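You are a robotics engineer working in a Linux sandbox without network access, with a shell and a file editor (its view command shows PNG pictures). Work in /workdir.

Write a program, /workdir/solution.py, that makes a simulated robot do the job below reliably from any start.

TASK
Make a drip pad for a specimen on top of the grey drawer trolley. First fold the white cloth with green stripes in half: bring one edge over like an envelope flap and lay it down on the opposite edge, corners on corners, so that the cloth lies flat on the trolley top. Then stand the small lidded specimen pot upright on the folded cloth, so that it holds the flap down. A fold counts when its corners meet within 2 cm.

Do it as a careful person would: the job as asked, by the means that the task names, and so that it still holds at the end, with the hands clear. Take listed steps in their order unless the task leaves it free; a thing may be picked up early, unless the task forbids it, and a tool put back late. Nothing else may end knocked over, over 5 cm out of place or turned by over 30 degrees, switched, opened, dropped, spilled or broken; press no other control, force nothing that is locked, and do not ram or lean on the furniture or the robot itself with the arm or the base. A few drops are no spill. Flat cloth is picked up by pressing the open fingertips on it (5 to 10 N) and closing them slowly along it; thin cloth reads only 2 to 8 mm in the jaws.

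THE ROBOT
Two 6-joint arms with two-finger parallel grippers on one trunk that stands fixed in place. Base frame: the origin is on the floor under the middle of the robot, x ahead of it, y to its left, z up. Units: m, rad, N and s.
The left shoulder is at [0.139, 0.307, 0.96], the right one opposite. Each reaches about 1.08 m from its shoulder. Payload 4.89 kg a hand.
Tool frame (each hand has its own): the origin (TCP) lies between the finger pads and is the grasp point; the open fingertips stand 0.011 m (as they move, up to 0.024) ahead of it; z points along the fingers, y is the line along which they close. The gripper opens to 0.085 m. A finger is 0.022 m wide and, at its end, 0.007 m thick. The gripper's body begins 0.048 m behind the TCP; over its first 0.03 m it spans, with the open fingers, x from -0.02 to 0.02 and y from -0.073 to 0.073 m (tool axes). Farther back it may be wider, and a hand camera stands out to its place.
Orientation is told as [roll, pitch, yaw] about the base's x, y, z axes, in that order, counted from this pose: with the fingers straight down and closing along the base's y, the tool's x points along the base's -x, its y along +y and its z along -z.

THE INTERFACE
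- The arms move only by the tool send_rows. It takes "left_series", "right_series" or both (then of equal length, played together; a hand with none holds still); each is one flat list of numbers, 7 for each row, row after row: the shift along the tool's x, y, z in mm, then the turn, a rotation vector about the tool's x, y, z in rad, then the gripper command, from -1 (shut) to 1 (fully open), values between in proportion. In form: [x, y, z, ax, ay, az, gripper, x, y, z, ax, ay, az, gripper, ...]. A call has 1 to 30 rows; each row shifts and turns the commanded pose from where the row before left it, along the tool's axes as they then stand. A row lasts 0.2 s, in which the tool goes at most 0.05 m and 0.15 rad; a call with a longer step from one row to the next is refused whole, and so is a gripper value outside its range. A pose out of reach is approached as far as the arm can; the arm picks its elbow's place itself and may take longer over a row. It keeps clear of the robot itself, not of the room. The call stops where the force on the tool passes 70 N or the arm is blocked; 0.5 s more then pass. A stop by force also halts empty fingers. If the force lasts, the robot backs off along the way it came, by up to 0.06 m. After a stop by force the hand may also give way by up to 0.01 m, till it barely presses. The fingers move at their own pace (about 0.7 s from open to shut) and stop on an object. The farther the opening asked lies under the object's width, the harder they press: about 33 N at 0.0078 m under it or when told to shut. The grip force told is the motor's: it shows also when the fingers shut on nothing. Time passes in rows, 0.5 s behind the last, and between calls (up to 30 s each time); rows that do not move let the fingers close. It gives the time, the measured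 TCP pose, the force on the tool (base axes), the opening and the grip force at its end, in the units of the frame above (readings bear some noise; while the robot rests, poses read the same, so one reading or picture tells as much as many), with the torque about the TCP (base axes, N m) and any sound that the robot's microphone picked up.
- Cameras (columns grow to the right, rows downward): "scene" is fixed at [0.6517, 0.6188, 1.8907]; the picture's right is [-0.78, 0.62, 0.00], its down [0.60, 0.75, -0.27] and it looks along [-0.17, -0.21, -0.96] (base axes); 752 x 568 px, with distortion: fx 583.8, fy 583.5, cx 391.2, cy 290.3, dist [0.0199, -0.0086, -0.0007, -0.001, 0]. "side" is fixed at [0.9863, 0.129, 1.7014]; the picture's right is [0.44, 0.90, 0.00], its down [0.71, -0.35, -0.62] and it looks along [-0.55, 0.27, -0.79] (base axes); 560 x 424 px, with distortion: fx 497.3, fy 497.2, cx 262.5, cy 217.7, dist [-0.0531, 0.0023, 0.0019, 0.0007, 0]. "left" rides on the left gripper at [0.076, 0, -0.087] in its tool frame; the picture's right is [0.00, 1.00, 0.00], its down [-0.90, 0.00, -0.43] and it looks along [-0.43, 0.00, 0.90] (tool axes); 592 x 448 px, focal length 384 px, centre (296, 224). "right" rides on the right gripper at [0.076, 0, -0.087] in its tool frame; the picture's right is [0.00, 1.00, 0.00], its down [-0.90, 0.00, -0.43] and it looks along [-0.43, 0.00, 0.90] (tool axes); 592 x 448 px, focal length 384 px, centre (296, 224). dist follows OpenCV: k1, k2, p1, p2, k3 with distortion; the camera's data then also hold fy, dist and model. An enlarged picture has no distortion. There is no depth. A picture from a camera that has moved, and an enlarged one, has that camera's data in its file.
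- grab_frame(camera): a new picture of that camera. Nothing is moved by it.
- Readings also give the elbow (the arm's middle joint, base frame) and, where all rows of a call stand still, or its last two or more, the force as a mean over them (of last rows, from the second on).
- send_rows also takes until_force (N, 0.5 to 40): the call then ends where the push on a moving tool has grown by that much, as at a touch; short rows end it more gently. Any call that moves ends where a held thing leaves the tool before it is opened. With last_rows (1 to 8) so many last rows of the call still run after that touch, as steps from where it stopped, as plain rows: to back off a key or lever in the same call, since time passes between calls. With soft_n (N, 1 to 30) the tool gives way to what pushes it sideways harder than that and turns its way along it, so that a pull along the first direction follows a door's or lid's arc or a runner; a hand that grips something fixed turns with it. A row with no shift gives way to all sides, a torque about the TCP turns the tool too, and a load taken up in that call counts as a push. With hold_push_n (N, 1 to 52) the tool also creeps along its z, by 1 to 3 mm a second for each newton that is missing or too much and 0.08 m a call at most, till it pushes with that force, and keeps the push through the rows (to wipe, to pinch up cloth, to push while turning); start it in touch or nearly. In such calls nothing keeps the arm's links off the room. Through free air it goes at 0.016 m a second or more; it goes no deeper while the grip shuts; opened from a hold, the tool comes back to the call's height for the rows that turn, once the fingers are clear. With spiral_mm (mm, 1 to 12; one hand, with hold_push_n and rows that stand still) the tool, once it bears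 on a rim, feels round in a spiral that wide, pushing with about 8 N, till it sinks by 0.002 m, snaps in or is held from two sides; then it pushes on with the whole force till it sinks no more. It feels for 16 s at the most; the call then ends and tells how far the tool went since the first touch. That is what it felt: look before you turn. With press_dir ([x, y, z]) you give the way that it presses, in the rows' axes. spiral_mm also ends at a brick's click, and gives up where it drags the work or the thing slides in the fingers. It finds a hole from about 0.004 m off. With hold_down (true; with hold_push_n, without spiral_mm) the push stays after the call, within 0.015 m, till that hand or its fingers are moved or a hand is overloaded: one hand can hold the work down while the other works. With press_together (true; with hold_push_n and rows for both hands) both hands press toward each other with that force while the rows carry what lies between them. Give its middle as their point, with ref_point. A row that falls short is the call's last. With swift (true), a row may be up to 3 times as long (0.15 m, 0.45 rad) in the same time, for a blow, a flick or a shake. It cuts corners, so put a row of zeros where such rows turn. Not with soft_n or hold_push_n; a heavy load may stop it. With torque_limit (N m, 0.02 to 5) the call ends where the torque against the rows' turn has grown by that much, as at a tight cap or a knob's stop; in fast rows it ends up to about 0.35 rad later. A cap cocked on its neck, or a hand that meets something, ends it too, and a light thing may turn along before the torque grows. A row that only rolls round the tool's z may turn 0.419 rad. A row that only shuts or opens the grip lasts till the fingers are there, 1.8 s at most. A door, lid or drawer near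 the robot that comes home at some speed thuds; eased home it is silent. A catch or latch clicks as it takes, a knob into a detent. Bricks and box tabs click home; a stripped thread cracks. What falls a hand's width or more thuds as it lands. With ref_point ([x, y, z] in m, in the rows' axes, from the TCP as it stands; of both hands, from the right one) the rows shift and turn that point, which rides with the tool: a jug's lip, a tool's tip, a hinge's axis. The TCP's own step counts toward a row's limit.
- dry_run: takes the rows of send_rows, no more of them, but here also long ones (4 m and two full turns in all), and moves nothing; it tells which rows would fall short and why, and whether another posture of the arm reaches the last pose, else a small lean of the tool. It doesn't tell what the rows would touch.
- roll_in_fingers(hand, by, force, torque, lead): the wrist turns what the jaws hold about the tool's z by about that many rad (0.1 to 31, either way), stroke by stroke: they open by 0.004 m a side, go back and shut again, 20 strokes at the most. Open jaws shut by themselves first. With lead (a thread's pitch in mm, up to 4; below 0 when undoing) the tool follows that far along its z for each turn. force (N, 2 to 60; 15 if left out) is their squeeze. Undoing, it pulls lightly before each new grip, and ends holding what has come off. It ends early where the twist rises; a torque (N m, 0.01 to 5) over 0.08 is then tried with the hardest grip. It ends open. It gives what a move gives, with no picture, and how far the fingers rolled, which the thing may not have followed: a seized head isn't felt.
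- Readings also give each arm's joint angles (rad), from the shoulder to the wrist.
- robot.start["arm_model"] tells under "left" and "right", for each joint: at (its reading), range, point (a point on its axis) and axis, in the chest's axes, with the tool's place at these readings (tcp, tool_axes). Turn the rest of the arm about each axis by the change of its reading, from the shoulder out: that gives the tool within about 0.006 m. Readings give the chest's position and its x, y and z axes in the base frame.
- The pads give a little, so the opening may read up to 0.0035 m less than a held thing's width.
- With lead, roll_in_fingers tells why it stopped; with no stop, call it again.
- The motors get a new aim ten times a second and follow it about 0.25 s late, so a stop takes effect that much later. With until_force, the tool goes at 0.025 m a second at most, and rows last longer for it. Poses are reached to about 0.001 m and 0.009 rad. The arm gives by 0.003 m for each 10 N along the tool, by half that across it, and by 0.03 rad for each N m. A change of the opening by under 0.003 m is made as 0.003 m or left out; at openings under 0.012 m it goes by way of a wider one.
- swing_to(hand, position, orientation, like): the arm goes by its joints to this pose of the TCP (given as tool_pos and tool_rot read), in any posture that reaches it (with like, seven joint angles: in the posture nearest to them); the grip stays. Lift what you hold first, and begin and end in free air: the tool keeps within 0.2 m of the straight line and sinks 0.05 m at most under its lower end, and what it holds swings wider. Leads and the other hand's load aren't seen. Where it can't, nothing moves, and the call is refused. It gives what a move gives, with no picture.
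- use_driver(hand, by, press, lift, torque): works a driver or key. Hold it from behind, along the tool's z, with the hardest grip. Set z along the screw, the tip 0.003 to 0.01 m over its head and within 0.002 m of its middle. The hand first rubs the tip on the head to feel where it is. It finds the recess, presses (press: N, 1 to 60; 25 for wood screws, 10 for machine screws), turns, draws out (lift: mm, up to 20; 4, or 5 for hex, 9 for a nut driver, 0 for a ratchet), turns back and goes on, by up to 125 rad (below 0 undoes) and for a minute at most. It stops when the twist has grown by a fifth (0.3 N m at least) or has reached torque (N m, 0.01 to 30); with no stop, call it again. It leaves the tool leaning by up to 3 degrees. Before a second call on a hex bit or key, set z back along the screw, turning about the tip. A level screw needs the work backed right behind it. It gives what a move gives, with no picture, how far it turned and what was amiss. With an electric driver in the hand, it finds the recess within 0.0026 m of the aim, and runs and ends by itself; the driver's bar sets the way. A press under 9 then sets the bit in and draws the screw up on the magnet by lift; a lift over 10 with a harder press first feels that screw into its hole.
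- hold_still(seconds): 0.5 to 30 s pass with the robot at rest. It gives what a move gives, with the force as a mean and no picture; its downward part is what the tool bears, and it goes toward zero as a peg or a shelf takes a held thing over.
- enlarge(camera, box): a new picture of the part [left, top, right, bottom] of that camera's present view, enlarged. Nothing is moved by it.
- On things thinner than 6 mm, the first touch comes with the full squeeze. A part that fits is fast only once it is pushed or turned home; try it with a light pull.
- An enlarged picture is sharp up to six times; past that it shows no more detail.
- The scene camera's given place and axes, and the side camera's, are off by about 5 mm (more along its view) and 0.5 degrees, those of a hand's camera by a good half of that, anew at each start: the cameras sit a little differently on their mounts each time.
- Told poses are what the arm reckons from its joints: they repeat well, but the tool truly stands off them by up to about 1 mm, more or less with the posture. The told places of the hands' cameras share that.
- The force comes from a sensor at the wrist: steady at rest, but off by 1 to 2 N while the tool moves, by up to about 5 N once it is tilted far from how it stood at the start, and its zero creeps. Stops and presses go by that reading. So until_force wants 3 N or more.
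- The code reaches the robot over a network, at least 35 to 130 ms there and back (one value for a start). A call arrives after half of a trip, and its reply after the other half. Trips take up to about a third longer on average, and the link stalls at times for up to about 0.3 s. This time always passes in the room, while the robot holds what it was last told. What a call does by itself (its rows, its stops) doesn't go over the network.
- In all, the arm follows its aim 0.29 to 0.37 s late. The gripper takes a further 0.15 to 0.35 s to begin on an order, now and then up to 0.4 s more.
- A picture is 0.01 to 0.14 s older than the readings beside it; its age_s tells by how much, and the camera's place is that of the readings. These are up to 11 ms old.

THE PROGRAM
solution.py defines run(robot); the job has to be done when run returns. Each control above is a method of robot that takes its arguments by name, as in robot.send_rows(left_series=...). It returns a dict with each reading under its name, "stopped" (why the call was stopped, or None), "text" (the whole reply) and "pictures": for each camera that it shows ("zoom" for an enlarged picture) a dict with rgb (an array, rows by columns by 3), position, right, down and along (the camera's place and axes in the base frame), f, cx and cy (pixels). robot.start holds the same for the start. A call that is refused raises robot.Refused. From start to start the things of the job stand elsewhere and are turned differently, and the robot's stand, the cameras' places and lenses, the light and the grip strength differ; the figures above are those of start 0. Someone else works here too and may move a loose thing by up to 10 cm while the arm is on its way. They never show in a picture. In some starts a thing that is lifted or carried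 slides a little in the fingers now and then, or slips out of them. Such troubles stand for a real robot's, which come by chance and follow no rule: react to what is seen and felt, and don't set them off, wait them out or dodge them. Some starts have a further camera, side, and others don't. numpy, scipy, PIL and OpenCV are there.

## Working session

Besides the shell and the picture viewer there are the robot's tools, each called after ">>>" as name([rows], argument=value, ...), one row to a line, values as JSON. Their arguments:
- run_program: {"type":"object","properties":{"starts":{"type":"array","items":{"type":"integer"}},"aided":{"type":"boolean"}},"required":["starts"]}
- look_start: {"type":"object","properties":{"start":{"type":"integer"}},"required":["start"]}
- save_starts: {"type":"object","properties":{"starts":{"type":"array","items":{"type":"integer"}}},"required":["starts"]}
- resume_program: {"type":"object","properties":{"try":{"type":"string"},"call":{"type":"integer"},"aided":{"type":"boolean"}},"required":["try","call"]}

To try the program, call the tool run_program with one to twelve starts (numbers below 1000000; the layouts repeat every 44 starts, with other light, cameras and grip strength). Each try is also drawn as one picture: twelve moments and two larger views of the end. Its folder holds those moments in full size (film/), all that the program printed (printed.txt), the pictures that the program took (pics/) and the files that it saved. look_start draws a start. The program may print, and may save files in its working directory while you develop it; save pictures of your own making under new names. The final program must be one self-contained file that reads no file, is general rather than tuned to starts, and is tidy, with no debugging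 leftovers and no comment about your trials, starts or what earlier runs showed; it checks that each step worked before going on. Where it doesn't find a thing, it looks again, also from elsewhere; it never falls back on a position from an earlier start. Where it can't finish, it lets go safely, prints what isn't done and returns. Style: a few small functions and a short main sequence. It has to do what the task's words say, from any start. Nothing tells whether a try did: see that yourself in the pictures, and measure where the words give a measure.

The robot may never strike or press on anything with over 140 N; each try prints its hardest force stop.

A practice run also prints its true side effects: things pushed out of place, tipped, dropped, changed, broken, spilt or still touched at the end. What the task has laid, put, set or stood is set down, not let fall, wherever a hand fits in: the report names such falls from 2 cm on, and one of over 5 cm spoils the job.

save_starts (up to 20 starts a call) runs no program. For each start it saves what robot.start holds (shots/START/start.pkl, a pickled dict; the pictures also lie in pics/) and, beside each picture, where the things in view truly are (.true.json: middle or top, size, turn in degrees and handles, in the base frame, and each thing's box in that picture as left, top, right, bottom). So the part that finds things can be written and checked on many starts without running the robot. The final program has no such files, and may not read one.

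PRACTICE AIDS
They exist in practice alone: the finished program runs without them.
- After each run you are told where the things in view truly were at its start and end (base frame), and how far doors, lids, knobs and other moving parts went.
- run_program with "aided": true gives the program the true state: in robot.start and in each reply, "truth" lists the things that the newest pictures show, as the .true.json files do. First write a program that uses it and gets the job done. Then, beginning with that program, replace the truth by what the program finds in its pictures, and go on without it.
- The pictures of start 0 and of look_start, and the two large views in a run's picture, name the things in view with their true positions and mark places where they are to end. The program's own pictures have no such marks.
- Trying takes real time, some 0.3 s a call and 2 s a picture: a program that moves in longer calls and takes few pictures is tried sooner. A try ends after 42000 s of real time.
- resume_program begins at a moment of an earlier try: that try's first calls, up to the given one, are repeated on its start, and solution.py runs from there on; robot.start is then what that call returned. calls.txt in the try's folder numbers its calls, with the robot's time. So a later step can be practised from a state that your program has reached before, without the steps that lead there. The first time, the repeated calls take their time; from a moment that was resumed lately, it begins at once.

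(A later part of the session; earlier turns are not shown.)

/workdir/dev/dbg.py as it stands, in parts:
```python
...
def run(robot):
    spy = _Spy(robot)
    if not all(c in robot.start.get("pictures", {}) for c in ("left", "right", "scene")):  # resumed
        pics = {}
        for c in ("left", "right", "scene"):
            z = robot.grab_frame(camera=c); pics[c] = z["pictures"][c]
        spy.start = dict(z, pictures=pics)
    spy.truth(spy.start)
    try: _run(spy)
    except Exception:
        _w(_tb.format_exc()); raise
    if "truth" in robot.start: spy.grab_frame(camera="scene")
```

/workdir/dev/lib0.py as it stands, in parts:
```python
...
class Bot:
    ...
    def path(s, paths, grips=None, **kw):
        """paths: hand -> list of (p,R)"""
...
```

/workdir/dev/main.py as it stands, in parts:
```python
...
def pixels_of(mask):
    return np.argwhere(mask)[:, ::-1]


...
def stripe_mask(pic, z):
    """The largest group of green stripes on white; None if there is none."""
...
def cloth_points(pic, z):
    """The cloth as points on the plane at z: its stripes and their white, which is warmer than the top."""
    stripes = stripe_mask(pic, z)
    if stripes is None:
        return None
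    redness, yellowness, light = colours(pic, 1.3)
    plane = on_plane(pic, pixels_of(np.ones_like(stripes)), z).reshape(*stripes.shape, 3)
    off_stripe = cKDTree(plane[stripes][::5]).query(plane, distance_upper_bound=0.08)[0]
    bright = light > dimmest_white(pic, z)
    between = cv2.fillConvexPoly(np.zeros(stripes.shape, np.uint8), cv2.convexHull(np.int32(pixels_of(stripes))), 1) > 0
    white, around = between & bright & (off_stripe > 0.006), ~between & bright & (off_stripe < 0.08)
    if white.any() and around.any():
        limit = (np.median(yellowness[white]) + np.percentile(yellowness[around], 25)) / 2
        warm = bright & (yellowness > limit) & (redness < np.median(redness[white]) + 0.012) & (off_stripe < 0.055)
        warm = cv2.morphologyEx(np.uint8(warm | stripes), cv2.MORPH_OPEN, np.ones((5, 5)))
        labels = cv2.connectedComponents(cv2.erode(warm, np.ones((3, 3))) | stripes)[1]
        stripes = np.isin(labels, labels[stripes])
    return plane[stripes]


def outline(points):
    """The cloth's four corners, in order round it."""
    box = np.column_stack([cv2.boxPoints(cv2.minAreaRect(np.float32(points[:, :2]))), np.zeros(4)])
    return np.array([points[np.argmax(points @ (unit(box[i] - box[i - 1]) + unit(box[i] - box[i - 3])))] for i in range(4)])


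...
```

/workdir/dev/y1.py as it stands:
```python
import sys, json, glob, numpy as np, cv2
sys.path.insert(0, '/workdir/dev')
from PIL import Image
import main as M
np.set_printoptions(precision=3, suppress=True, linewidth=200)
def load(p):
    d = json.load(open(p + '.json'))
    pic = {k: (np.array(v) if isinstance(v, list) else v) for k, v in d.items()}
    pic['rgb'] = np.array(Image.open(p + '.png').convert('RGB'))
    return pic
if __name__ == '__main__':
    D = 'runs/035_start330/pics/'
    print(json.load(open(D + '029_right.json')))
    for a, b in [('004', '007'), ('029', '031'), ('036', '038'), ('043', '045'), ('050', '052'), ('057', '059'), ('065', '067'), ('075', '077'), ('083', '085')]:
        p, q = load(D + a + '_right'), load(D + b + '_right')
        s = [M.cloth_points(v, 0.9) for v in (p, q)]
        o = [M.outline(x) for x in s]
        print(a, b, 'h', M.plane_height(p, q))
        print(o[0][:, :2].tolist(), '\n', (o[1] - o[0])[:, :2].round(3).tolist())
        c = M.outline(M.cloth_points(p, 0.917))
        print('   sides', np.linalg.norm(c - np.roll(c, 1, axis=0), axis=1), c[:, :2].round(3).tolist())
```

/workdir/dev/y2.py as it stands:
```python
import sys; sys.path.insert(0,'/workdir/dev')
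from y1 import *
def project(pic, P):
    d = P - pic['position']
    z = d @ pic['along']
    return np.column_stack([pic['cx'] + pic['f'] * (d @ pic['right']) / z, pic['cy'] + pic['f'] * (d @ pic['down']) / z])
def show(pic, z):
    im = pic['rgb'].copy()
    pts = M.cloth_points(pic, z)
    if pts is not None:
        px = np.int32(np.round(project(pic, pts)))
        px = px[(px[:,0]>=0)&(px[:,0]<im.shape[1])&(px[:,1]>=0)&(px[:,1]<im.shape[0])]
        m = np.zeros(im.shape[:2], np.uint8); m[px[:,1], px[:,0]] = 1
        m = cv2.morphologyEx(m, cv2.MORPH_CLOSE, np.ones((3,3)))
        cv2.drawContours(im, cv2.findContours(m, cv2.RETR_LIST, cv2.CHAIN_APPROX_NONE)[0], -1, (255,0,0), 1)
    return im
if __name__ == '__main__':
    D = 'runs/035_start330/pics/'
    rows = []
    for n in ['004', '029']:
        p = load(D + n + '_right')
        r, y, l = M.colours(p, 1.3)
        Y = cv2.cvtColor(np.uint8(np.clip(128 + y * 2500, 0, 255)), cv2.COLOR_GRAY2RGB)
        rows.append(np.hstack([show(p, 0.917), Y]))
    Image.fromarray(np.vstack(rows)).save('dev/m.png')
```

>>> resume_program(try="035_start312", call=21, aided=true)

```text
start 312: the program crashed; ended at 43 s after 4 calls; force stops 0; side effects: none; picture: runs/037_start312/film.png
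truly, at the start (base frame, m): cleaning cloth middle [0.948, 0.024, 0.916], its own corners [[0.787, 0.177, 0.917], [0.796, -0.125, 0.918], [1.099, -0.123, 0.917], [1.091, 0.179, 0.917]], 100% lying open; sample trolley top top [0.947, 0.025, 0.915], turned -90.0 degrees; urine pot middle [0.945, -0.2, 0.949], turned 0.0 degrees
truly, at the end (base frame, m): cleaning cloth middle [0.934, 0.017, 0.916], its own corners [[0.779, 0.171, 0.919], [0.791, -0.122, 0.916], [1.081, -0.133, 0.917], [1.08, 0.169, 0.917]], 100% lying open; sample trolley top top [0.947, 0.025, 0.915], turned -90.0 degrees; urine pot middle [0.945, -0.2, 0.949], turned 0.0 degrees
truly, parts that move: top sample trolley drawer slides from 0 (shut) to 355 (open) mm: 0 at the start, 0 to 0 on the way, 0 at the end; second sample trolley drawer slides from 0 (shut) to 355 (open) mm: 0 at the start, 0 to 0 on the way, 0 at the end
Traceback (most recent call last):
  File "solution.py", line 674, in run
    try: _run(spy)
         ~~~~^^^^^
  File "solution.py", line 592, in run
    pad = fold_cloth(arms)
  File "solution.py", line 625, in g
    try: r = f(*a, **k)
             ~^^^^^^^^^
  File "solution.py", line 502, in fold_cloth
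    corners, eye = find_cloth(arms)
                   ~~~~~~~~~~^^^^^^
  File "solution.py", line 625, in g
    try: r = f(*a, **k)
             ~^^^^^^^^^
  File "solution.py", line 322, in find_cloth
    arms.park([other for other in HANDS if other != hand], middle[2])
    ~~~~~~~~~^^^^^^^^^^^^^^^^^^^^^^^^^^^^^^^^^^^^^^^^^^^^^^^^^^^^^^^^
  File "solution.py", line 156, in park
    self.move({hand: (np.array([0.42, 0.33 * SIDE[hand], top + 0.3]), tool_axes(np.array([-1, 0, 0]))) for hand in hands})
    ~~~~~~~~~^^^^^^^^^^^^^^^^^^^^^^^^^^^^^^^^^^^^^^^^^^^^^^^^^^^^^^^^^^^^^^^^^^^^^^^^^^^^^^^^^^^^^^^^^^^^^^^^^^^^^^^^^^^^^
  File "solution.py", line 127, in move
    tip, axes = self.pose(hand)
                ~~~~~~~~~^^^^^^
  File "solution.py", line 92, in pose
    axes = Rotation.from_euler("xyz", self.now[hand + "_tool_rot"]).as_matrix() @ np.diag([-1, 1, -1])
                                      ~~~~~~~~^^^^^^^^^^^^^^^^^^^^
KeyError: 'right_tool_rot'
```

```bash
cd /workdir && sed -i 's/spy.start = dict(z, pictures=pics)/spy.start = dict(robot.start, pictures=pics, truth=z.get("truth"))/' dev/dbg.py && cat dev/main.py dev/dbg.py > solution.py; cat > dev/y4.py <<'EOF'
import sys; sys.path.insert(0,'/workdir/dev')
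from y2 import *
D = sys.argv[1] + '/pics/'
ims = [show(load(D + n), 0.917) for n in sys.argv[2:]]
while len(ims) % 3: ims.append(np.zeros_like(ims[0]))
Image.fromarray(np.vstack([np.hstack(ims[i:i+3]) for i in range(0, len(ims), 3)])).save('dev/m.png')
EOF
python3 dev/y4.py runs/035_start312 030_left 036_left 038_right 017_right 041_left 042_right 077_right 061_left 062_right
```

```text
(no output)
```

View /workdir/dev/m.png

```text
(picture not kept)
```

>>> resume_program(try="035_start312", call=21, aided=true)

```text
start 312: the program ran to its end; ended at 136 s after 64 calls; force stops 0; side effects: none; picture: runs/038_start312/film.png
truly, at the start (base frame, m): cleaning cloth middle [0.948, 0.024, 0.916], its own corners [[0.787, 0.177, 0.917], [0.796, -0.125, 0.918], [1.099, -0.123, 0.917], [1.091, 0.179, 0.917]], 100% lying open; sample trolley top top [0.947, 0.025, 0.915], turned -90.0 degrees; urine pot middle [0.945, -0.2, 0.949], turned 0.0 degrees
truly, at the end (base frame, m): cleaning cloth middle [0.871, 0.019, 0.917], its own corners [[0.93, 0.184, 0.916], [0.952, -0.11, 0.929], [0.948, -0.132, 0.917], [0.933, 0.171, 0.917]], 53% lying open; sample trolley top top [0.947, 0.025, 0.915], turned -90.0 degrees; urine pot middle [0.869, 0.018, 0.951], turned 1.0 degrees
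truly, parts that move: top sample trolley drawer slides from 0 (shut) to 355 (open) mm: 0 at the start, 0 to 0 on the way, 0 at the end; second sample trolley drawer slides from 0 (shut) to 355 (open) mm: 0 at the start, 0 to 0 on the way, 0 at the end
By the pad's width, the left corners lie about 0.4 cm apart.
By the pad's width, the right corners lie about 0.7 cm apart.
The pot stands on the folded cloth.
```

```bash
cd /workdir && sed -n 1,95p runs/038_start312/log.txt | cut -c1-230
```

```text
      TRUE cloth [[0.779, 0.171, 0.919], [0.791, -0.122, 0.916], [1.081, -0.133, 0.917], [1.08, 0.169, 0.917]] top 0.926 open 1.0
      TRUE pot [0.945, -0.2, 0.949] tilt 0 
> fold_cloth
  > find_cloth
    #1 grab_frame {'camera': 'scene'}
    < outline () = [[ 0.773  0.179  0.9  ] [ 0.788 -0.116  0.9  ] [ 1.068 -0.131  0.9  ] [ 1.076  0.175  0.9  ]]
    #2 t=44.1  R [ 0.42 -0.33  1.2 ] ln0 F[ 0. -0.  1.] w85.1 el1.36
    #3 t=46.7  L [0.697 0.132 1.24 ] ln18 F[-0. -0.  0.] w85.1 el1.37
    #4 grab_frame {'camera': 'left'}
    #5 t=48.2  L [0.739 0.224 1.24 ] ln19 F[-0.  0. -0.] w85.1 el1.36
    #6 grab_frame {'camera': 'left'}
      < outline () = [[ 0.786  0.173  0.9  ] [ 0.795 -0.122  0.9  ] [ 1.09  -0.141  0.9  ] [ 1.098  0.169  0.9  ]]
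      < outline () = [[ 0.785  0.169  0.9  ] [ 0.796 -0.128  0.9  ] [ 1.09  -0.141  0.9  ] [ 1.096  0.165  0.9  ]]
    < plane_height (<pic>) = 0.9167
      < outline () = [[ 0.779  0.173  0.917] [ 0.787 -0.11   0.917] [ 1.07  -0.128  0.917] [ 1.078  0.17   0.917]]
    < flat_corners (0.9167) = [[ 0.779  0.173  0.917] [ 0.787 -0.11   0.917] [ 1.07  -0.128  0.917] [ 1.078  0.17   0.917]]
  < find_cloth  = ([[ 0.779  0.173  0.917] [ 0.787 -0.11   0.917] [ 1.07  -0.128  0.917] [ 1.078  0.17   0.917]], 1.3206)
  > plan_fold
    #7 dry every row is in reach
  < plan_fold  = corners {l:[0.779 0.173 0.917], r:[ 0.787 -0.11   0.917]} across [1.    0.029 0.   ] len 0.291 shear -0.0191 draw 0.145 cost 0.33 in []
  > pick_up_edge
    > touch_corners
      #8 t=53.0  L [0.78  0.161 1.017] ln1 F[ 0. -0.  0.] w30.1 el1.30 R [ 0.785 -0.098  1.015] ln6 F[0. 0. 0.] w30.1 el1.29
      > pinch_spot
        #9 grab_frame {'camera': 'left'}
        < corner_near ([0.779 0.173 0.917], [-1.029  0.97  -0.   ], 0.0400) = [0.78  0.173 0.917]
      < pinch_spot  = [0.787 0.162 0.917]
      > pinch_spot
        #10 grab_frame {'camera': 'right'}
        < corner_near ([ 0.787 -0.11   0.917], [-0.97  -1.029  0.   ], 0.0400) = [ 0.791 -0.122  0.917]
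      < pinch_spot  = [ 0.798 -0.11   0.917]
      #11 t=55.0  L [0.786 0.162 0.961] ln0 F[0. 0. 0.] w30.1 el1.29 R [ 0.798 -0.11   0.962] ln0 F[0. 0. 0.] w30.1 el1.26
      #12 t=58.0 until_force=3 L [0.787 0.162 0.916] ln0 F[-0. -0.  0.] w30.1 el1.28 R [ 0.799 -0.11   0.917] ln0 F[-0.  0.  2.] w30.1 el1.26 STOP stopped in row 11 (right hand): the force on the tool changed by as mu
      > pinch_spot
        #13 grab_frame {'camera': 'left'}
              TRUE cloth [[0.779, 0.171, 0.918], [0.791, -0.123, 0.916], [1.081, -0.133, 0.917], [1.08, 0.169, 0.917]] top 0.926 open 1.0
        < corner_near ([0.78  0.173 0.917], [-1.029  0.97  -0.   ], 0.0400) = [0.779 0.173 0.917]
      < pinch_spot  = [0.786 0.162 0.917]
      > pinch_spot
        #14 grab_frame {'camera': 'right'}
        < corner_near ([ 0.791 -0.122  0.917], [-0.97  -1.029  0.   ], 0.0400) = [ 0.791 -0.122  0.917]
      < pinch_spot  = [ 0.798 -0.11   0.917]
    < touch_corners  = True
    #15 t=60.1 hold_push_n=7 L [0.787 0.161 0.915] ln1 F[-0.  0.  8.] w30.1 el1.28 R [ 0.799 -0.11   0.917] ln1 F[-0.  0.  7.] w30.1 el1.26
    #16 t=71.7 hold_push_n=7 L [0.787 0.161 0.916] ln1 F[-0. -0.  7.] w1.6 el1.28 R [ 0.799 -0.109  0.917] ln0 F[0. 1. 7.] w2.3 el1.26
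    #17 t=73.5  L [0.797 0.162 0.952] ln0 F[-0. -0. -0.] w1.6 el1.28 R [ 0.809 -0.109  0.953] ln4 F[-0.  0. -0.] w2.3 el1.27
  < pick_up_edge  = {l:[0.787 0.161 0.917], r:[ 0.799 -0.109  0.917]}
  > lay_flap
    #18 t=75.5  L [0.729 0.159 1.039] ln1 F[-0. -0. -1.] w1.6 el1.33 R [ 0.74  -0.111  1.039] ln0 F[ 0. -0.  0.] w2.3 el1.31
    #19 t=77.7  L [0.792 0.155 1.012] ln3 F[-1.  1. -0.] w1.6 el1.30 R [ 0.803 -0.114  1.011] ln7 F[-0.  0.  0.] w2.3 el1.29
    #20 grab_frame {'camera': 'left'}
          TRUE cloth [[0.791, 0.163, 1.023], [0.803, -0.127, 1.013], [0.943, -0.132, 0.917], [0.933, 0.17, 0.917]] top 1.027 open 0.62
    < corner_near ([0.925 0.158 0.917], [ 0.97   1.029 -0.   ], 0.0500) = [0.93  0.173 0.917]
    #21 grab_frame {'camera': 'right'}
    < corner_near ([ 0.938 -0.137  0.917], [ 1.029 -0.97   0.   ], 0.0500) = [ 0.946 -0.132  0.917]
    #22 t=80.4  L [0.849 0.166 0.995] ln11 F[-0. -0. -0.] w1.6 el1.28 R [ 0.862 -0.104  0.995] ln17 F[-0.  1.  0.] w2.3 el1.27
    #23 grab_frame {'camera': 'left'}
          TRUE cloth [[0.846, 0.174, 1.006], [0.862, -0.116, 0.995], [0.943, -0.132, 0.917], [0.933, 0.17, 0.917]] top 1.011 open 0.54
    < corner_near ([0.93  0.173 0.917], [ 0.97   1.029 -0.   ], 0.0400) = [0.933 0.172 0.917]
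    #24 grab_frame {'camera': 'right'}
          TRUE cloth [[0.846, 0.174, 1.006], [0.862, -0.116, 0.996], [0.943, -0.132, 0.917], [0.933, 0.17, 0.917]] top 1.011 open 0.54
    < corner_near ([ 0.946 -0.132  0.917], [ 1.029 -0.97   0.   ], 0.0400) = [ 0.945 -0.132  0.917]
    #25 t=83.0  L [0.888 0.169 0.966] ln16 F[-0. -0.  0.] w1.6 el1.26 R [ 0.9   -0.101  0.966] ln23 F[-0.  1.  0.] w2.3 el1.25
    #26 grab_frame {'camera': 'left'}
          TRUE cloth [[0.885, 0.177, 0.977], [0.9, -0.114, 0.966], [0.943, -0.132, 0.917], [0.933, 0.17, 0.917]] top 0.982 open 0.52
    < corner_near ([0.931 0.172 0.917], [ 0.97   1.029 -0.   ], 0.0250) = [0.931 0.173 0.917]
    #27 grab_frame {'camera': 'right'}
          TRUE cloth [[0.884, 0.177, 0.977], [0.9, -0.114, 0.966], [0.943, -0.132, 0.917], [0.933, 0.17, 0.917]] top 0.982 open 0.52
    < corner_near ([ 0.945 -0.132  0.917], [ 1.029 -0.97   0.   ], 0.0250) = [ 0.946 -0.132  0.917]
    #28 t=85.1  L [0.904 0.17  0.941] ln17 F[ 0. -0.  0.] w1.6 el1.25 R [ 0.917 -0.1    0.942] ln24 F[-1.  1.  0.] w2.3 el1.24
    #29 grab_frame {'camera': 'left'}
          TRUE cloth [[0.901, 0.178, 0.952], [0.916, -0.113, 0.942], [0.943, -0.132, 0.917], [0.933, 0.17, 0.917]] top 0.957 open 0.52
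    < corner_near ([0.931 0.173 0.917], [ 0.97   1.029 -0.   ], 0.0250) = [0.932 0.172 0.917]
    #30 grab_frame {'camera': 'right'}
    < corner_near ([ 0.946 -0.132  0.917], [ 1.029 -0.97   0.   ], 0.0250) = [ 0.944 -0.133  0.917]
    #31 t=87.0  L [0.911 0.17  0.931] ln18 F[-0. -0. -0.] w1.6 el1.24 R [ 0.923 -0.101  0.931] ln24 F[-0.  1.  1.] w2.3 el1.23
    #32 t=88.6  L [0.911 0.17  0.931] ln18 F[-0.  0. -0.] w15.7 el1.24 R [ 0.923 -0.101  0.931] ln24 F[-0.  1.  0.] w16.4 el1.23
    #33 t=90.1  L [0.932 0.17  0.938] ln23 F[-0.  0. -0.] w15.7 el1.24 R [ 0.944 -0.099  0.939] ln25 F[-1.  1.  0.] w16.4 el1.21
    #34 t=91.7  L [0.932 0.171 0.968] ln23 F[ 0.  0. -1.] w15.7 el1.25 R [ 0.943 -0.099  0.968] ln26 F[-0.  1.  0.] w16.4 el1.22
  < lay_flap  = None
  > smooth_flap
    #35 t=93.3  L [0.892 0.169 0.957] ln17 F[0. 0. 0.] w0.0 el1.26 R [ 0.904 -0.102  0.958] ln23 F[0. 1. 0.] w0.0 el1.25
    #36 t=94.7  L [0.897 0.17  0.93 ] ln15 F[0. 0. 0.] w0.0 el1.25 R [ 0.908 -0.101  0.93 ] ln22 F[-0.  1.  1.] w0.0 el1.24
    #37 t=96.3  L [0.917 0.17  0.923] ln19 F[-0.  0.  0.] w0.0 el1.24 R [ 0.929 -0.1    0.923] ln24 F[-0.  1.  0.] w0.0 el1.22
    #38 t=97.9  L [0.937 0.171 0.921] ln23 F[ 0.  0. -0.] w0.0 el1.23 R [ 0.947 -0.099  0.922] ln25 F[-0.  1.  0.] w0.0 el1.21
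    #39 t=99.1  L [0.936 0.171 0.958] ln24 F[ 0.  0. -1.] w0.0 el1.24 R [ 0.948 -0.099  0.957] ln27 F[0. 1. 0.] w0.0 el1.22
  < smooth_flap  = None
  > check_fold
    #40 t=100.9  L [0.798 0.165 1.011] ln4 F[-0.  1. -0.] w84.8 el1.29 R [ 0.809 -0.105  1.012] ln9 F[0. 1. 1.] w85.1 el1.29
    #41 grab_frame {'camera': 'left'}
          TRUE cloth [[0.93, 0.184, 0.916], [0.952, -0.11, 0.929], [0.948, -0.132, 0.917], [0.933, 0.171, 0.917]] top 0.929 open 0.53
    < corner_near ([0.932 0.172 0.917], [ 0.97   1.029 -0.   ], 0.0800) = [0.928 0.185 0.92 ]
    < corner_near ([0.787 0.168 0.917], [-1.029  0.97  -0.   ], 0.0800) = [0.785 0.163 0.92 ]
    #42 grab_frame {'camera': 'right'}
    < corner_near ([ 0.945 -0.132  0.917], [ 1.029 -0.97   0.   ], 0.0800) = [ 0.948 -0.133  0.92 ]
```

```bash
cd /workdir && for d in runs/031_* runs/034_* runs/035_* runs/036_*; do echo -n "$(basename $d):$(grep -c dry_run $d/calls.txt)/$(wc -l < $d/calls.txt) "; done; echo; grep -n "STOP\|TEXT\|pick_up_edge\|move_pot" runs/036_start330/log.txt | cut -c1-250
cat > solution.py <<'EOF'
def run(robot):
    z = robot.start
    print(z["stopped"], z["left_gripper_width"], z["right_gripper_width"])
    print(z["text"][:1200])
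    for t in robot.grab_frame(camera="scene").get("truth", []):
        if "cloth" in t["name"]: print(t["own_corners"])
    robot.grab_frame(camera="left"); robot.grab_frame(camera="right")
EOF
```

```text
031_start220:1/60 031_start222:1/58 031_start226:1/58 031_start230:1/58 031_start235:1/58 031_start238:1/68 031_start241:1/58 031_start243:1/58 031_start244:1/66 031_start249:1/59 031_start257:1/56 031_start262:1/58 034_start264:1/65 034_start265:1/61 034_start267:1/60 034_start269:1/60 034_start271:1/60 034_start272:1/61 034_start273:1/76 034_start275:1/70 034_start282:1/60 034_start289:1/60 034_start307:1/60 034_start326:1/74 035_start312:2/81 035_start320:1/72 035_start321:1/71 035_start322:1/60 035_start324:1/69 035_start325:1/60 035_start327:1/60 035_start328:1/71 035_start330:1/78 035_start334:1/73 035_start335:1/58 035_start336:1/71 036_start312:1/61 036_start330:1/73 
21:  > pick_up_edge
33:      #12 t=14.7 until_force=3 L [0.548 0.113 0.916] ln0 F[-0.  1.  2.] w30.0 el1.37 R [ 0.556 -0.163  0.916] ln0 F[ 0. -0.  1.] w30.0 el1.37 STOP stopped in row 11 (right hand): the force on the tool changed by as mu
46:  < pick_up_edge  = {l:[0.549 0.113 0.917], r:[ 0.557 -0.163  0.917]}
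104:  > move_pot
119:  < move_pot  = right
132:  > move_pot
144:    #66 t=103.0 until_force=3 R [ 0.702 -0.018  0.957] ln0 F[ 0. -0.  1.] w57.7 el1.30 STOP stopped in row 16 (right hand): the force on the tool changed by as mu
147:  < move_pot  = right
```

>>> resume_program(try="035_start312", call=17, aided=true)

```text
start 312: the program ran to its end; ended at 35 s after 3 calls; force stops 0; side effects: trolley cloth is still touched; picture: runs/039_start312/film.png
truly, at the start (base frame, m): cleaning cloth middle [0.948, 0.024, 0.916], its own corners [[0.787, 0.177, 0.917], [0.796, -0.125, 0.918], [1.099, -0.123, 0.917], [1.091, 0.179, 0.917]], 100% lying open; sample trolley top top [0.947, 0.025, 0.915], turned -90.0 degrees; urine pot middle [0.945, -0.2, 0.949], turned 0.0 degrees
truly, at the end (base frame, m): cleaning cloth middle [0.935, 0.017, 0.917], its own corners [[0.779, 0.17, 0.919], [0.81, -0.122, 0.937], [1.081, -0.133, 0.917], [1.08, 0.17, 0.917]], 99% lying open; sample trolley top top [0.947, 0.025, 0.915], turned -90.0 degrees; urine pot middle [0.945, -0.2, 0.949], turned 0.0 degrees; top sample trolley drawer middle [0.841, 0.025, 0.783], slid to 0.0 (shut 0.0, open 0.355); second sample trolley drawer middle [0.841, 0.025, 0.619], slid to 0.0 (shut 0.0, open 0.355)
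truly, parts that move: top sample trolley drawer slides from 0 (shut) to 355 (open) mm: 0 at the start, 0 to 0 on the way, 0 at the end; second sample trolley drawer slides from 0 (shut) to 355 (open) mm: 0 at the start, 0 to 0 on the way, 0 at the end
stopped in row 4 (left hand): the held thing left the tool; the commanded pose is now the measured one 0.0 0.002
clock: 34.5
left_tool_pos: [0.802, 0.1675, 0.9618]
left_tool_rot: [0.0, 0.0, -1.548]
left_ft_force: [-0.3, 0.6, -1.0]
left_ft_torque: [-0.09, -0.05, 0.0]
left_gripper_width: 0.0
left_grasp_force: 34.0
left_joint angles: [0.155, 0.74, 0.0, 1.011, 1.751, 1.571, -1.391]
left_elbow: [0.3419, 0.369, 1.274]
right_tool_pos: [0.8096, -0.1116, 0.9629]
right_tool_rot: [-0.061, -0.026, 1.599]
right_ft_force: [-0.2, 0.2, -0.4]
right_ft_torque: [-0.02, -0.04, -0.02]
right_gripper_width: 0.002
right_grasp_force: 42.0
right_joint angles: [0.22, 0.773, 0.0, 0.967, 1.805, 1.557, -1.377]
right_elbow: [0.348, -0.3479, 1.264]
left joints allow a turn about the tool's z of: [1.571, -4.363]
right joints allow a turn about the tool's z of: [4.363, -1.571]
chest position: [-0.0001, 0.0, 0.9601]
chest axes: [[1.0, 0.0, 0.0], [0.0, 1.0, 0.0], [0.0, 0.0, 1.0]]
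stopped in row 4 (left hand): the held thing left the tool; the commanded pose is now the measured one
[[0.779, 0.17, 0.919], [0.81, -0.122, 0.937], [1.081, -0.133, 0.917], [1.08, 0.17, 0.917]]
```

>>> resume_program(try="035_start330", call=17, aided=true)

```text
start 330: the program ran to its end; ended at 30 s after 3 calls; force stops 0; side effects: trolley cloth is still touched; picture: runs/040_start330/film.png
truly, at the start (base frame, m): cleaning cloth middle [0.701, -0.026, 0.916], its own corners [[0.54, 0.127, 0.917], [0.549, -0.175, 0.918], [0.852, -0.173, 0.917], [0.844, 0.129, 0.917]], 100% lying open; sample trolley top top [0.7, -0.025, 0.915], turned -90.0 degrees; urine pot middle [0.698, -0.25, 0.949], turned 0.0 degrees; top sample trolley drawer middle [0.594, -0.025, 0.783], slid to 0.0 (shut 0.0, open 0.355)
truly, at the end (base frame, m): cleaning cloth middle [0.689, -0.024, 0.917], its own corners [[0.555, 0.123, 0.944], [0.538, -0.172, 0.918], [0.84, -0.171, 0.917], [0.831, 0.132, 0.917]], 100% lying open; sample trolley top top [0.7, -0.025, 0.915], turned -90.0 degrees; urine pot middle [0.698, -0.25, 0.949], turned 0.0 degrees
truly, parts that move: top sample trolley drawer slides from 0 (shut) to 355 (open) mm: 0 at the start, 0 to 0 on the way, 0 at the end; second sample trolley drawer slides from 0 (shut) to 355 (open) mm: 0 at the start, 0 to 0 on the way, 0 at the end
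stopped in row 4 (right hand): the held thing left the tool; the commanded pose is now the measured one 0.0025 0.0
clock: 29.6
left_tool_pos: [0.5548, 0.1141, 0.9641]
left_tool_rot: [0.002, -0.002, -1.555]
left_ft_force: [0.0, 0.1, 0.2]
left_ft_torque: [-0.03, -0.01, -0.01]
left_gripper_width: 0.0025
left_grasp_force: 7.3
left_joint angles: [0.321, 0.262, 0.0, 1.744, 2.007, 1.571, -1.234]
left_elbow: [0.1621, 0.3792, 1.371]
right_tool_pos: [0.564, -0.1632, 0.9633]
right_tool_rot: [0.004, 0.004, 1.587]
right_ft_force: [0.0, 0.1, -0.3]
right_ft_torque: [-0.02, -0.01, 0.0]
right_gripper_width: 0.0
right_grasp_force: 23.4
right_joint angles: [0.232, 0.23, 0.0, 1.785, 2.009, 1.573, -1.353]
right_elbow: [0.1521, -0.3908, 1.3741]
left joints allow a turn about the tool's z of: [1.745, -4.189]
right joints allow a turn about the tool's z of: [4.363, -1.571]
chest position: [0.0001, -0.0001, 0.9599]
chest axes: [[1.0, 0.0, 0.0], [0.0, 1.0, 0.0], [0.0, 0.0, 1.0]]
stopped in row 4 (right hand): the held thing left the tool; the commanded pose is now the measured one
[[0.555, 0.123, 0.944], [0.538, -0.172, 0.918], [0.84, -0.171, 0.917], [0.831, 0.132, 0.917]]
```

```bash
cd /workdir && cp dev/main.py solution.py
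```

```text
(no output)
```

```bash
cd /workdir && cmp solution.py dev/main.py && nproc && cat > dev/y5.py <<'EOF'
import sys; sys.path.insert(0,'/workdir/dev')
from y1 import *
from multiprocessing import Pool
cv2.setNumThreads(1)
def one(p):
    pic = load(p)
    st = M.stripe_mask(pic, 0.917)
    if st is None: return None
    b = cv2.GaussianBlur(np.float32(pic['rgb']), (0,0), 1.3).max(axis=2)
    hull = cv2.fillConvexPoly(np.zeros(st.shape, np.uint8), cv2.convexHull(np.int32(M.pixels_of(st))), 1) > 0
    white = hull & ~(cv2.dilate(np.uint8(st), np.ones((7,7))) > 0) & (b > 100)
    if white.sum() < 50: return None
    return p, float((b[white] > 250).mean()), float(np.median(b[white])), float((b > 250).mean())
if __name__ == '__main__':
    P = sorted(f[:-4] for pat in ('030','031','034','035') for f in glob.glob(f'runs/{pat}_*/pics/*.png') if ('left' in f or 'right' in f))
    P += sorted(f[:-4] for f in glob.glob('shots/*/pics/*.png') if ('left' in f or 'right' in f))
    with Pool() as pool: R = [r for r in pool.map(one, P, 8) if r]
    A = np.array([r[1:] for r in R])
    print(len(R), 'share of cloth white clipped: pct', np.percentile(A[:,0], [50,90,95,99,100]), 'picture clipped', np.percentile(A[:,2], [50,90,95,99,100]))
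    for i in np.argsort(-A[:,0])[:15]: print(R[i])
    print()
    for i in np.argsort(-A[:,2])[:15]: print(R[i])
EOF
time python3 dev/y5.py
```

```text
2
1115 share of cloth white clipped: pct [0.    0.    0.    0.081 0.995] picture clipped [0.    0.003 0.038 0.122 0.249]
('runs/035_start312/pics/000_right', 0.9951796669588081, 254.7000732421875, 0.07892434845559845)
('runs/031_start262/pics/000_right', 0.944912012241775, 254.55996704101562, 0.08702340733590734)
('shots/23/pics/000_left', 0.8951201747997086, 254.54896545410156, 0.09064309845559845)
('runs/031_start230/pics/000_right', 0.8760951188986232, 253.57891845703125, 0.07766122707528958)
('runs/031_start222/pics/000_right', 0.8006535947712419, 254.39035034179688, 0.07950877775096525)
('shots/15/pics/000_left', 0.5421757981868348, 251.31640625, 0.07295939913127412)
('runs/035_start330/pics/036_right', 0.42504553162092573, 249.1937255859375, 0.20872798021235522)
('shots/1/pics/000_right', 0.18256048387096774, 245.07763671875, 0.07931648166023166)
('shots/6/pics/000_right', 0.14218009478672985, 246.2253875732422, 0.03793511703667954)
('runs/030_start35/pics/073_right', 0.12329072435267126, 225.3919677734375, 0.0362949444980695)
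('runs/035_start320/pics/087_right', 0.08275449101796407, 221.8021240234375, 0.014150729971042471)
('runs/034_start272/pics/071_right', 0.08151453032678162, 219.86842346191406, 0.024112421573359074)
('runs/035_start330/pics/065_right', 0.07987502947418061, 244.27828979492188, 0.16850039213320464)
('runs/035_start330/pics/007_right', 0.05690906853697551, 244.02609252929688, 0.1736018943050193)
('runs/035_start330/pics/057_right', 0.048383204633204634, 243.23190307617188, 0.15616704874517376)

('runs/030_start39/pics/031_right', 0.00017842274295230164, 213.0019989013672, 0.24946081684362933)
('runs/035_start330/pics/036_right', 0.42504553162092573, 249.1937255859375, 0.20872798021235522)
('runs/035_start330/pics/007_right', 0.05690906853697551, 244.02609252929688, 0.1736018943050193)
('runs/035_start330/pics/065_right', 0.07987502947418061, 244.27828979492188, 0.16850039213320464)
('runs/035_start330/pics/057_right', 0.048383204633204634, 243.23190307617188, 0.15616704874517376)
('runs/035_start330/pics/016_right', 0.0, 167.4699249267578, 0.15450048262548263)
('runs/034_start267/pics/031_right', 0.0, 205.180419921875, 0.1469142133204633)
('runs/034_start267/pics/035_right', 0.005854382541296759, 215.09356689453125, 0.14675585183397682)
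('runs/035_start330/pics/080_right', 0.03652554524186854, 241.48660278320312, 0.13950892857142858)
('runs/035_start330/pics/043_right', 0.003187716068782831, 238.1370391845703, 0.12857444498069498)
('runs/035_start330/pics/031_right', 0.00012569130216189038, 237.82421875, 0.12603312017374518)
('runs/035_start330/pics/052_right', 0.0, 237.0791473388672, 0.12292244811776062)
('runs/035_start330/pics/083_right', 0.0013307900456904582, 236.82994079589844, 0.11889177123552123)
('runs/035_start330/pics/039_right', 0.0, 235.48587036132812, 0.10894139116795366)
('runs/035_start330/pics/075_right', 0.0, 235.87208557128906, 0.10852663489382239)
real	0m24.748s
user	0m44.356s
sys	0m3.429s
```

```bash
cd /workdir && python3 - <<'EOF'
s = open('dev/main.py').read()
old = '''        warm = bright & (yellowness > limit) & (redness < np.median(redness[white]) + 0.012) & (off_stripe < 0.055)
'''
new = '''        warm = bright & (yellowness > limit) & (redness < np.median(redness[white]) + 0.012) & (off_stripe < 0.055)
        warm &= between | (cv2.GaussianBlur(pic["rgb"], (0, 0), 1.3).max(axis=2) < 251)  # glare has no true colour
'''
assert old in s
open('dev/main.py', 'w').write(s.replace(old, new))
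EOF
python3 dev/y1.py | grep -v '^\[\|^ \[\|position'
cat > dev/y6.py <<'EOF'
import sys; sys.path.insert(0,'/workdir/dev')
from y1 import *
import main_v3 as O
from multiprocessing import Pool
cv2.setNumThreads(1)
def one(p):
    pic = load(p)
    if (cv2.GaussianBlur(pic['rgb'], (0,0), 1.3).max(axis=2) >= 251).sum() < 5: return None
    a, b = O.cloth_points(pic, 0.917), M.cloth_points(pic, 0.917)
    if a is None: return None
    A, B = O.outline(a), O.outline(b)
    d = max(np.linalg.norm(B - c, axis=1).min() for c in A)
    return p, round(1000 * d, 1), len(a), len(b)
if __name__ == '__main__':
    P = sorted(f[:-4] for pat in ('022','023','030','031','034','035') for f in glob.glob(f'runs/{pat}_*/pics/*.png'))
    P += sorted(f[:-4] for f in glob.glob('shots/*/pics/*.png'))
    with Pool() as pool: R = [r for r in pool.map(one, P, 8) if r]
    print(len(P), len(R))
    for r in R:
        if r[1] > 2 and '330' not in r[0]: print(r)
EOF
time python3 dev/y6.py
```

```text
004 007 h 0.9169724123052275
   sides [0.305 0.303 0.304 0.3  ] [[0.55, -0.179], [0.853, -0.179], [0.844, 0.125], [0.544, 0.126]]
029 031 h 0.9198063251373461
   sides [0.293 0.302 0.301 0.305] [[0.537, 0.125], [0.54, -0.177], [0.84, -0.177], [0.83, 0.128]]
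036 038 h 0.9168622347555193
   sides [0.295 0.301 0.299 0.302] [[0.537, 0.124], [0.54, -0.177], [0.839, -0.175], [0.832, 0.127]]
043 045 h 0.924735263006792
   sides [0.294 0.3   0.3   0.303] [[0.537, 0.122], [0.539, -0.178], [0.839, -0.177], [0.831, 0.126]]
050 052 h 0.9171559339189544
   sides [0.293 0.303 0.302 0.304] [[0.538, 0.126], [0.539, -0.177], [0.841, -0.176], [0.831, 0.127]]
057 059 h 0.9199995434899428
   sides [0.292 0.302 0.299 0.305] [[0.538, 0.124], [0.54, -0.177], [0.839, -0.177], [0.83, 0.127]]
065 067 h 0.918399474794284
   sides [0.296 0.302 0.302 0.303] [[0.537, 0.125], [0.539, -0.177], [0.841, -0.175], [0.832, 0.128]]
075 077 h 0.9122595092143408
   sides [0.294 0.303 0.302 0.303] [[0.538, 0.126], [0.539, -0.177], [0.841, -0.176], [0.832, 0.127]]
083 085 h 0.9213593904479948
   sides [0.294 0.303 0.3   0.303] [[0.536, 0.125], [0.539, -0.178], [0.839, -0.177], [0.83, 0.126]]
1962 481
('runs/023_start132/pics/000_scene', np.float64(42.1), 24050, 20984)
('runs/023_start132/pics/001_scene', np.float64(41.4), 24258, 21195)
('runs/023_start132/pics/043_scene', np.float64(9.7), 7566, 7473)
('runs/030_start132/pics/000_scene', np.float64(42.1), 24050, 20984)
('runs/030_start132/pics/001_scene', np.float64(41.4), 24219, 21170)
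('runs/030_start39/pics/031_right', np.float64(25.4), 47269, 44401)
('runs/031_start262/pics/000_right', np.float64(51.4), 8253, 4778)
('runs/034_start326/pics/000_scene', np.float64(2.6), 12408, 12315)
('runs/034_start326/pics/051_scene', np.float64(41.1), 5941, 5708)
('runs/034_start326/pics/068_scene', np.float64(48.7), 17872, 10399)
('runs/035_start312/pics/000_right', np.float64(48.9), 3285, 2181)
('runs/035_start312/pics/012_right', np.float64(5.6), 70571, 70390)
('runs/035_start328/pics/000_side', np.float64(47.6), 22606, 17787)
('shots/15/pics/000_left', np.float64(11.4), 8554, 8438)
('shots/23/pics/000_left', np.float64(14.8), 2307, 1649)
('shots/27/pics/000_right', np.float64(18.7), 48306, 48099)
('shots/43/pics/000_right', np.float64(4.0), 4532, 4485)
real	1m36.002s
user	3m0.971s
sys	0m7.006s
```

```bash
cd /workdir && cat > dev/y7.py <<'EOF'
import sys; sys.path.insert(0,'/workdir/dev')
import y2
from y2 import *
import main_v3 as O, main as N
rows = []
for mod in (O, N):
    y2.M = mod
    rows.append(np.hstack([cv2.resize(show(load(p), 0.917), (444, 336), interpolation=cv2.INTER_AREA) for p in sys.argv[1:]]))
Image.fromarray(np.vstack(rows)).save('dev/m.png')
EOF
python3 dev/y7.py runs/030_start39/pics/031_right runs/035_start312/pics/012_right shots/27/pics/000_right runs/035_start328/pics/000_side
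```

```text
(no output)
```

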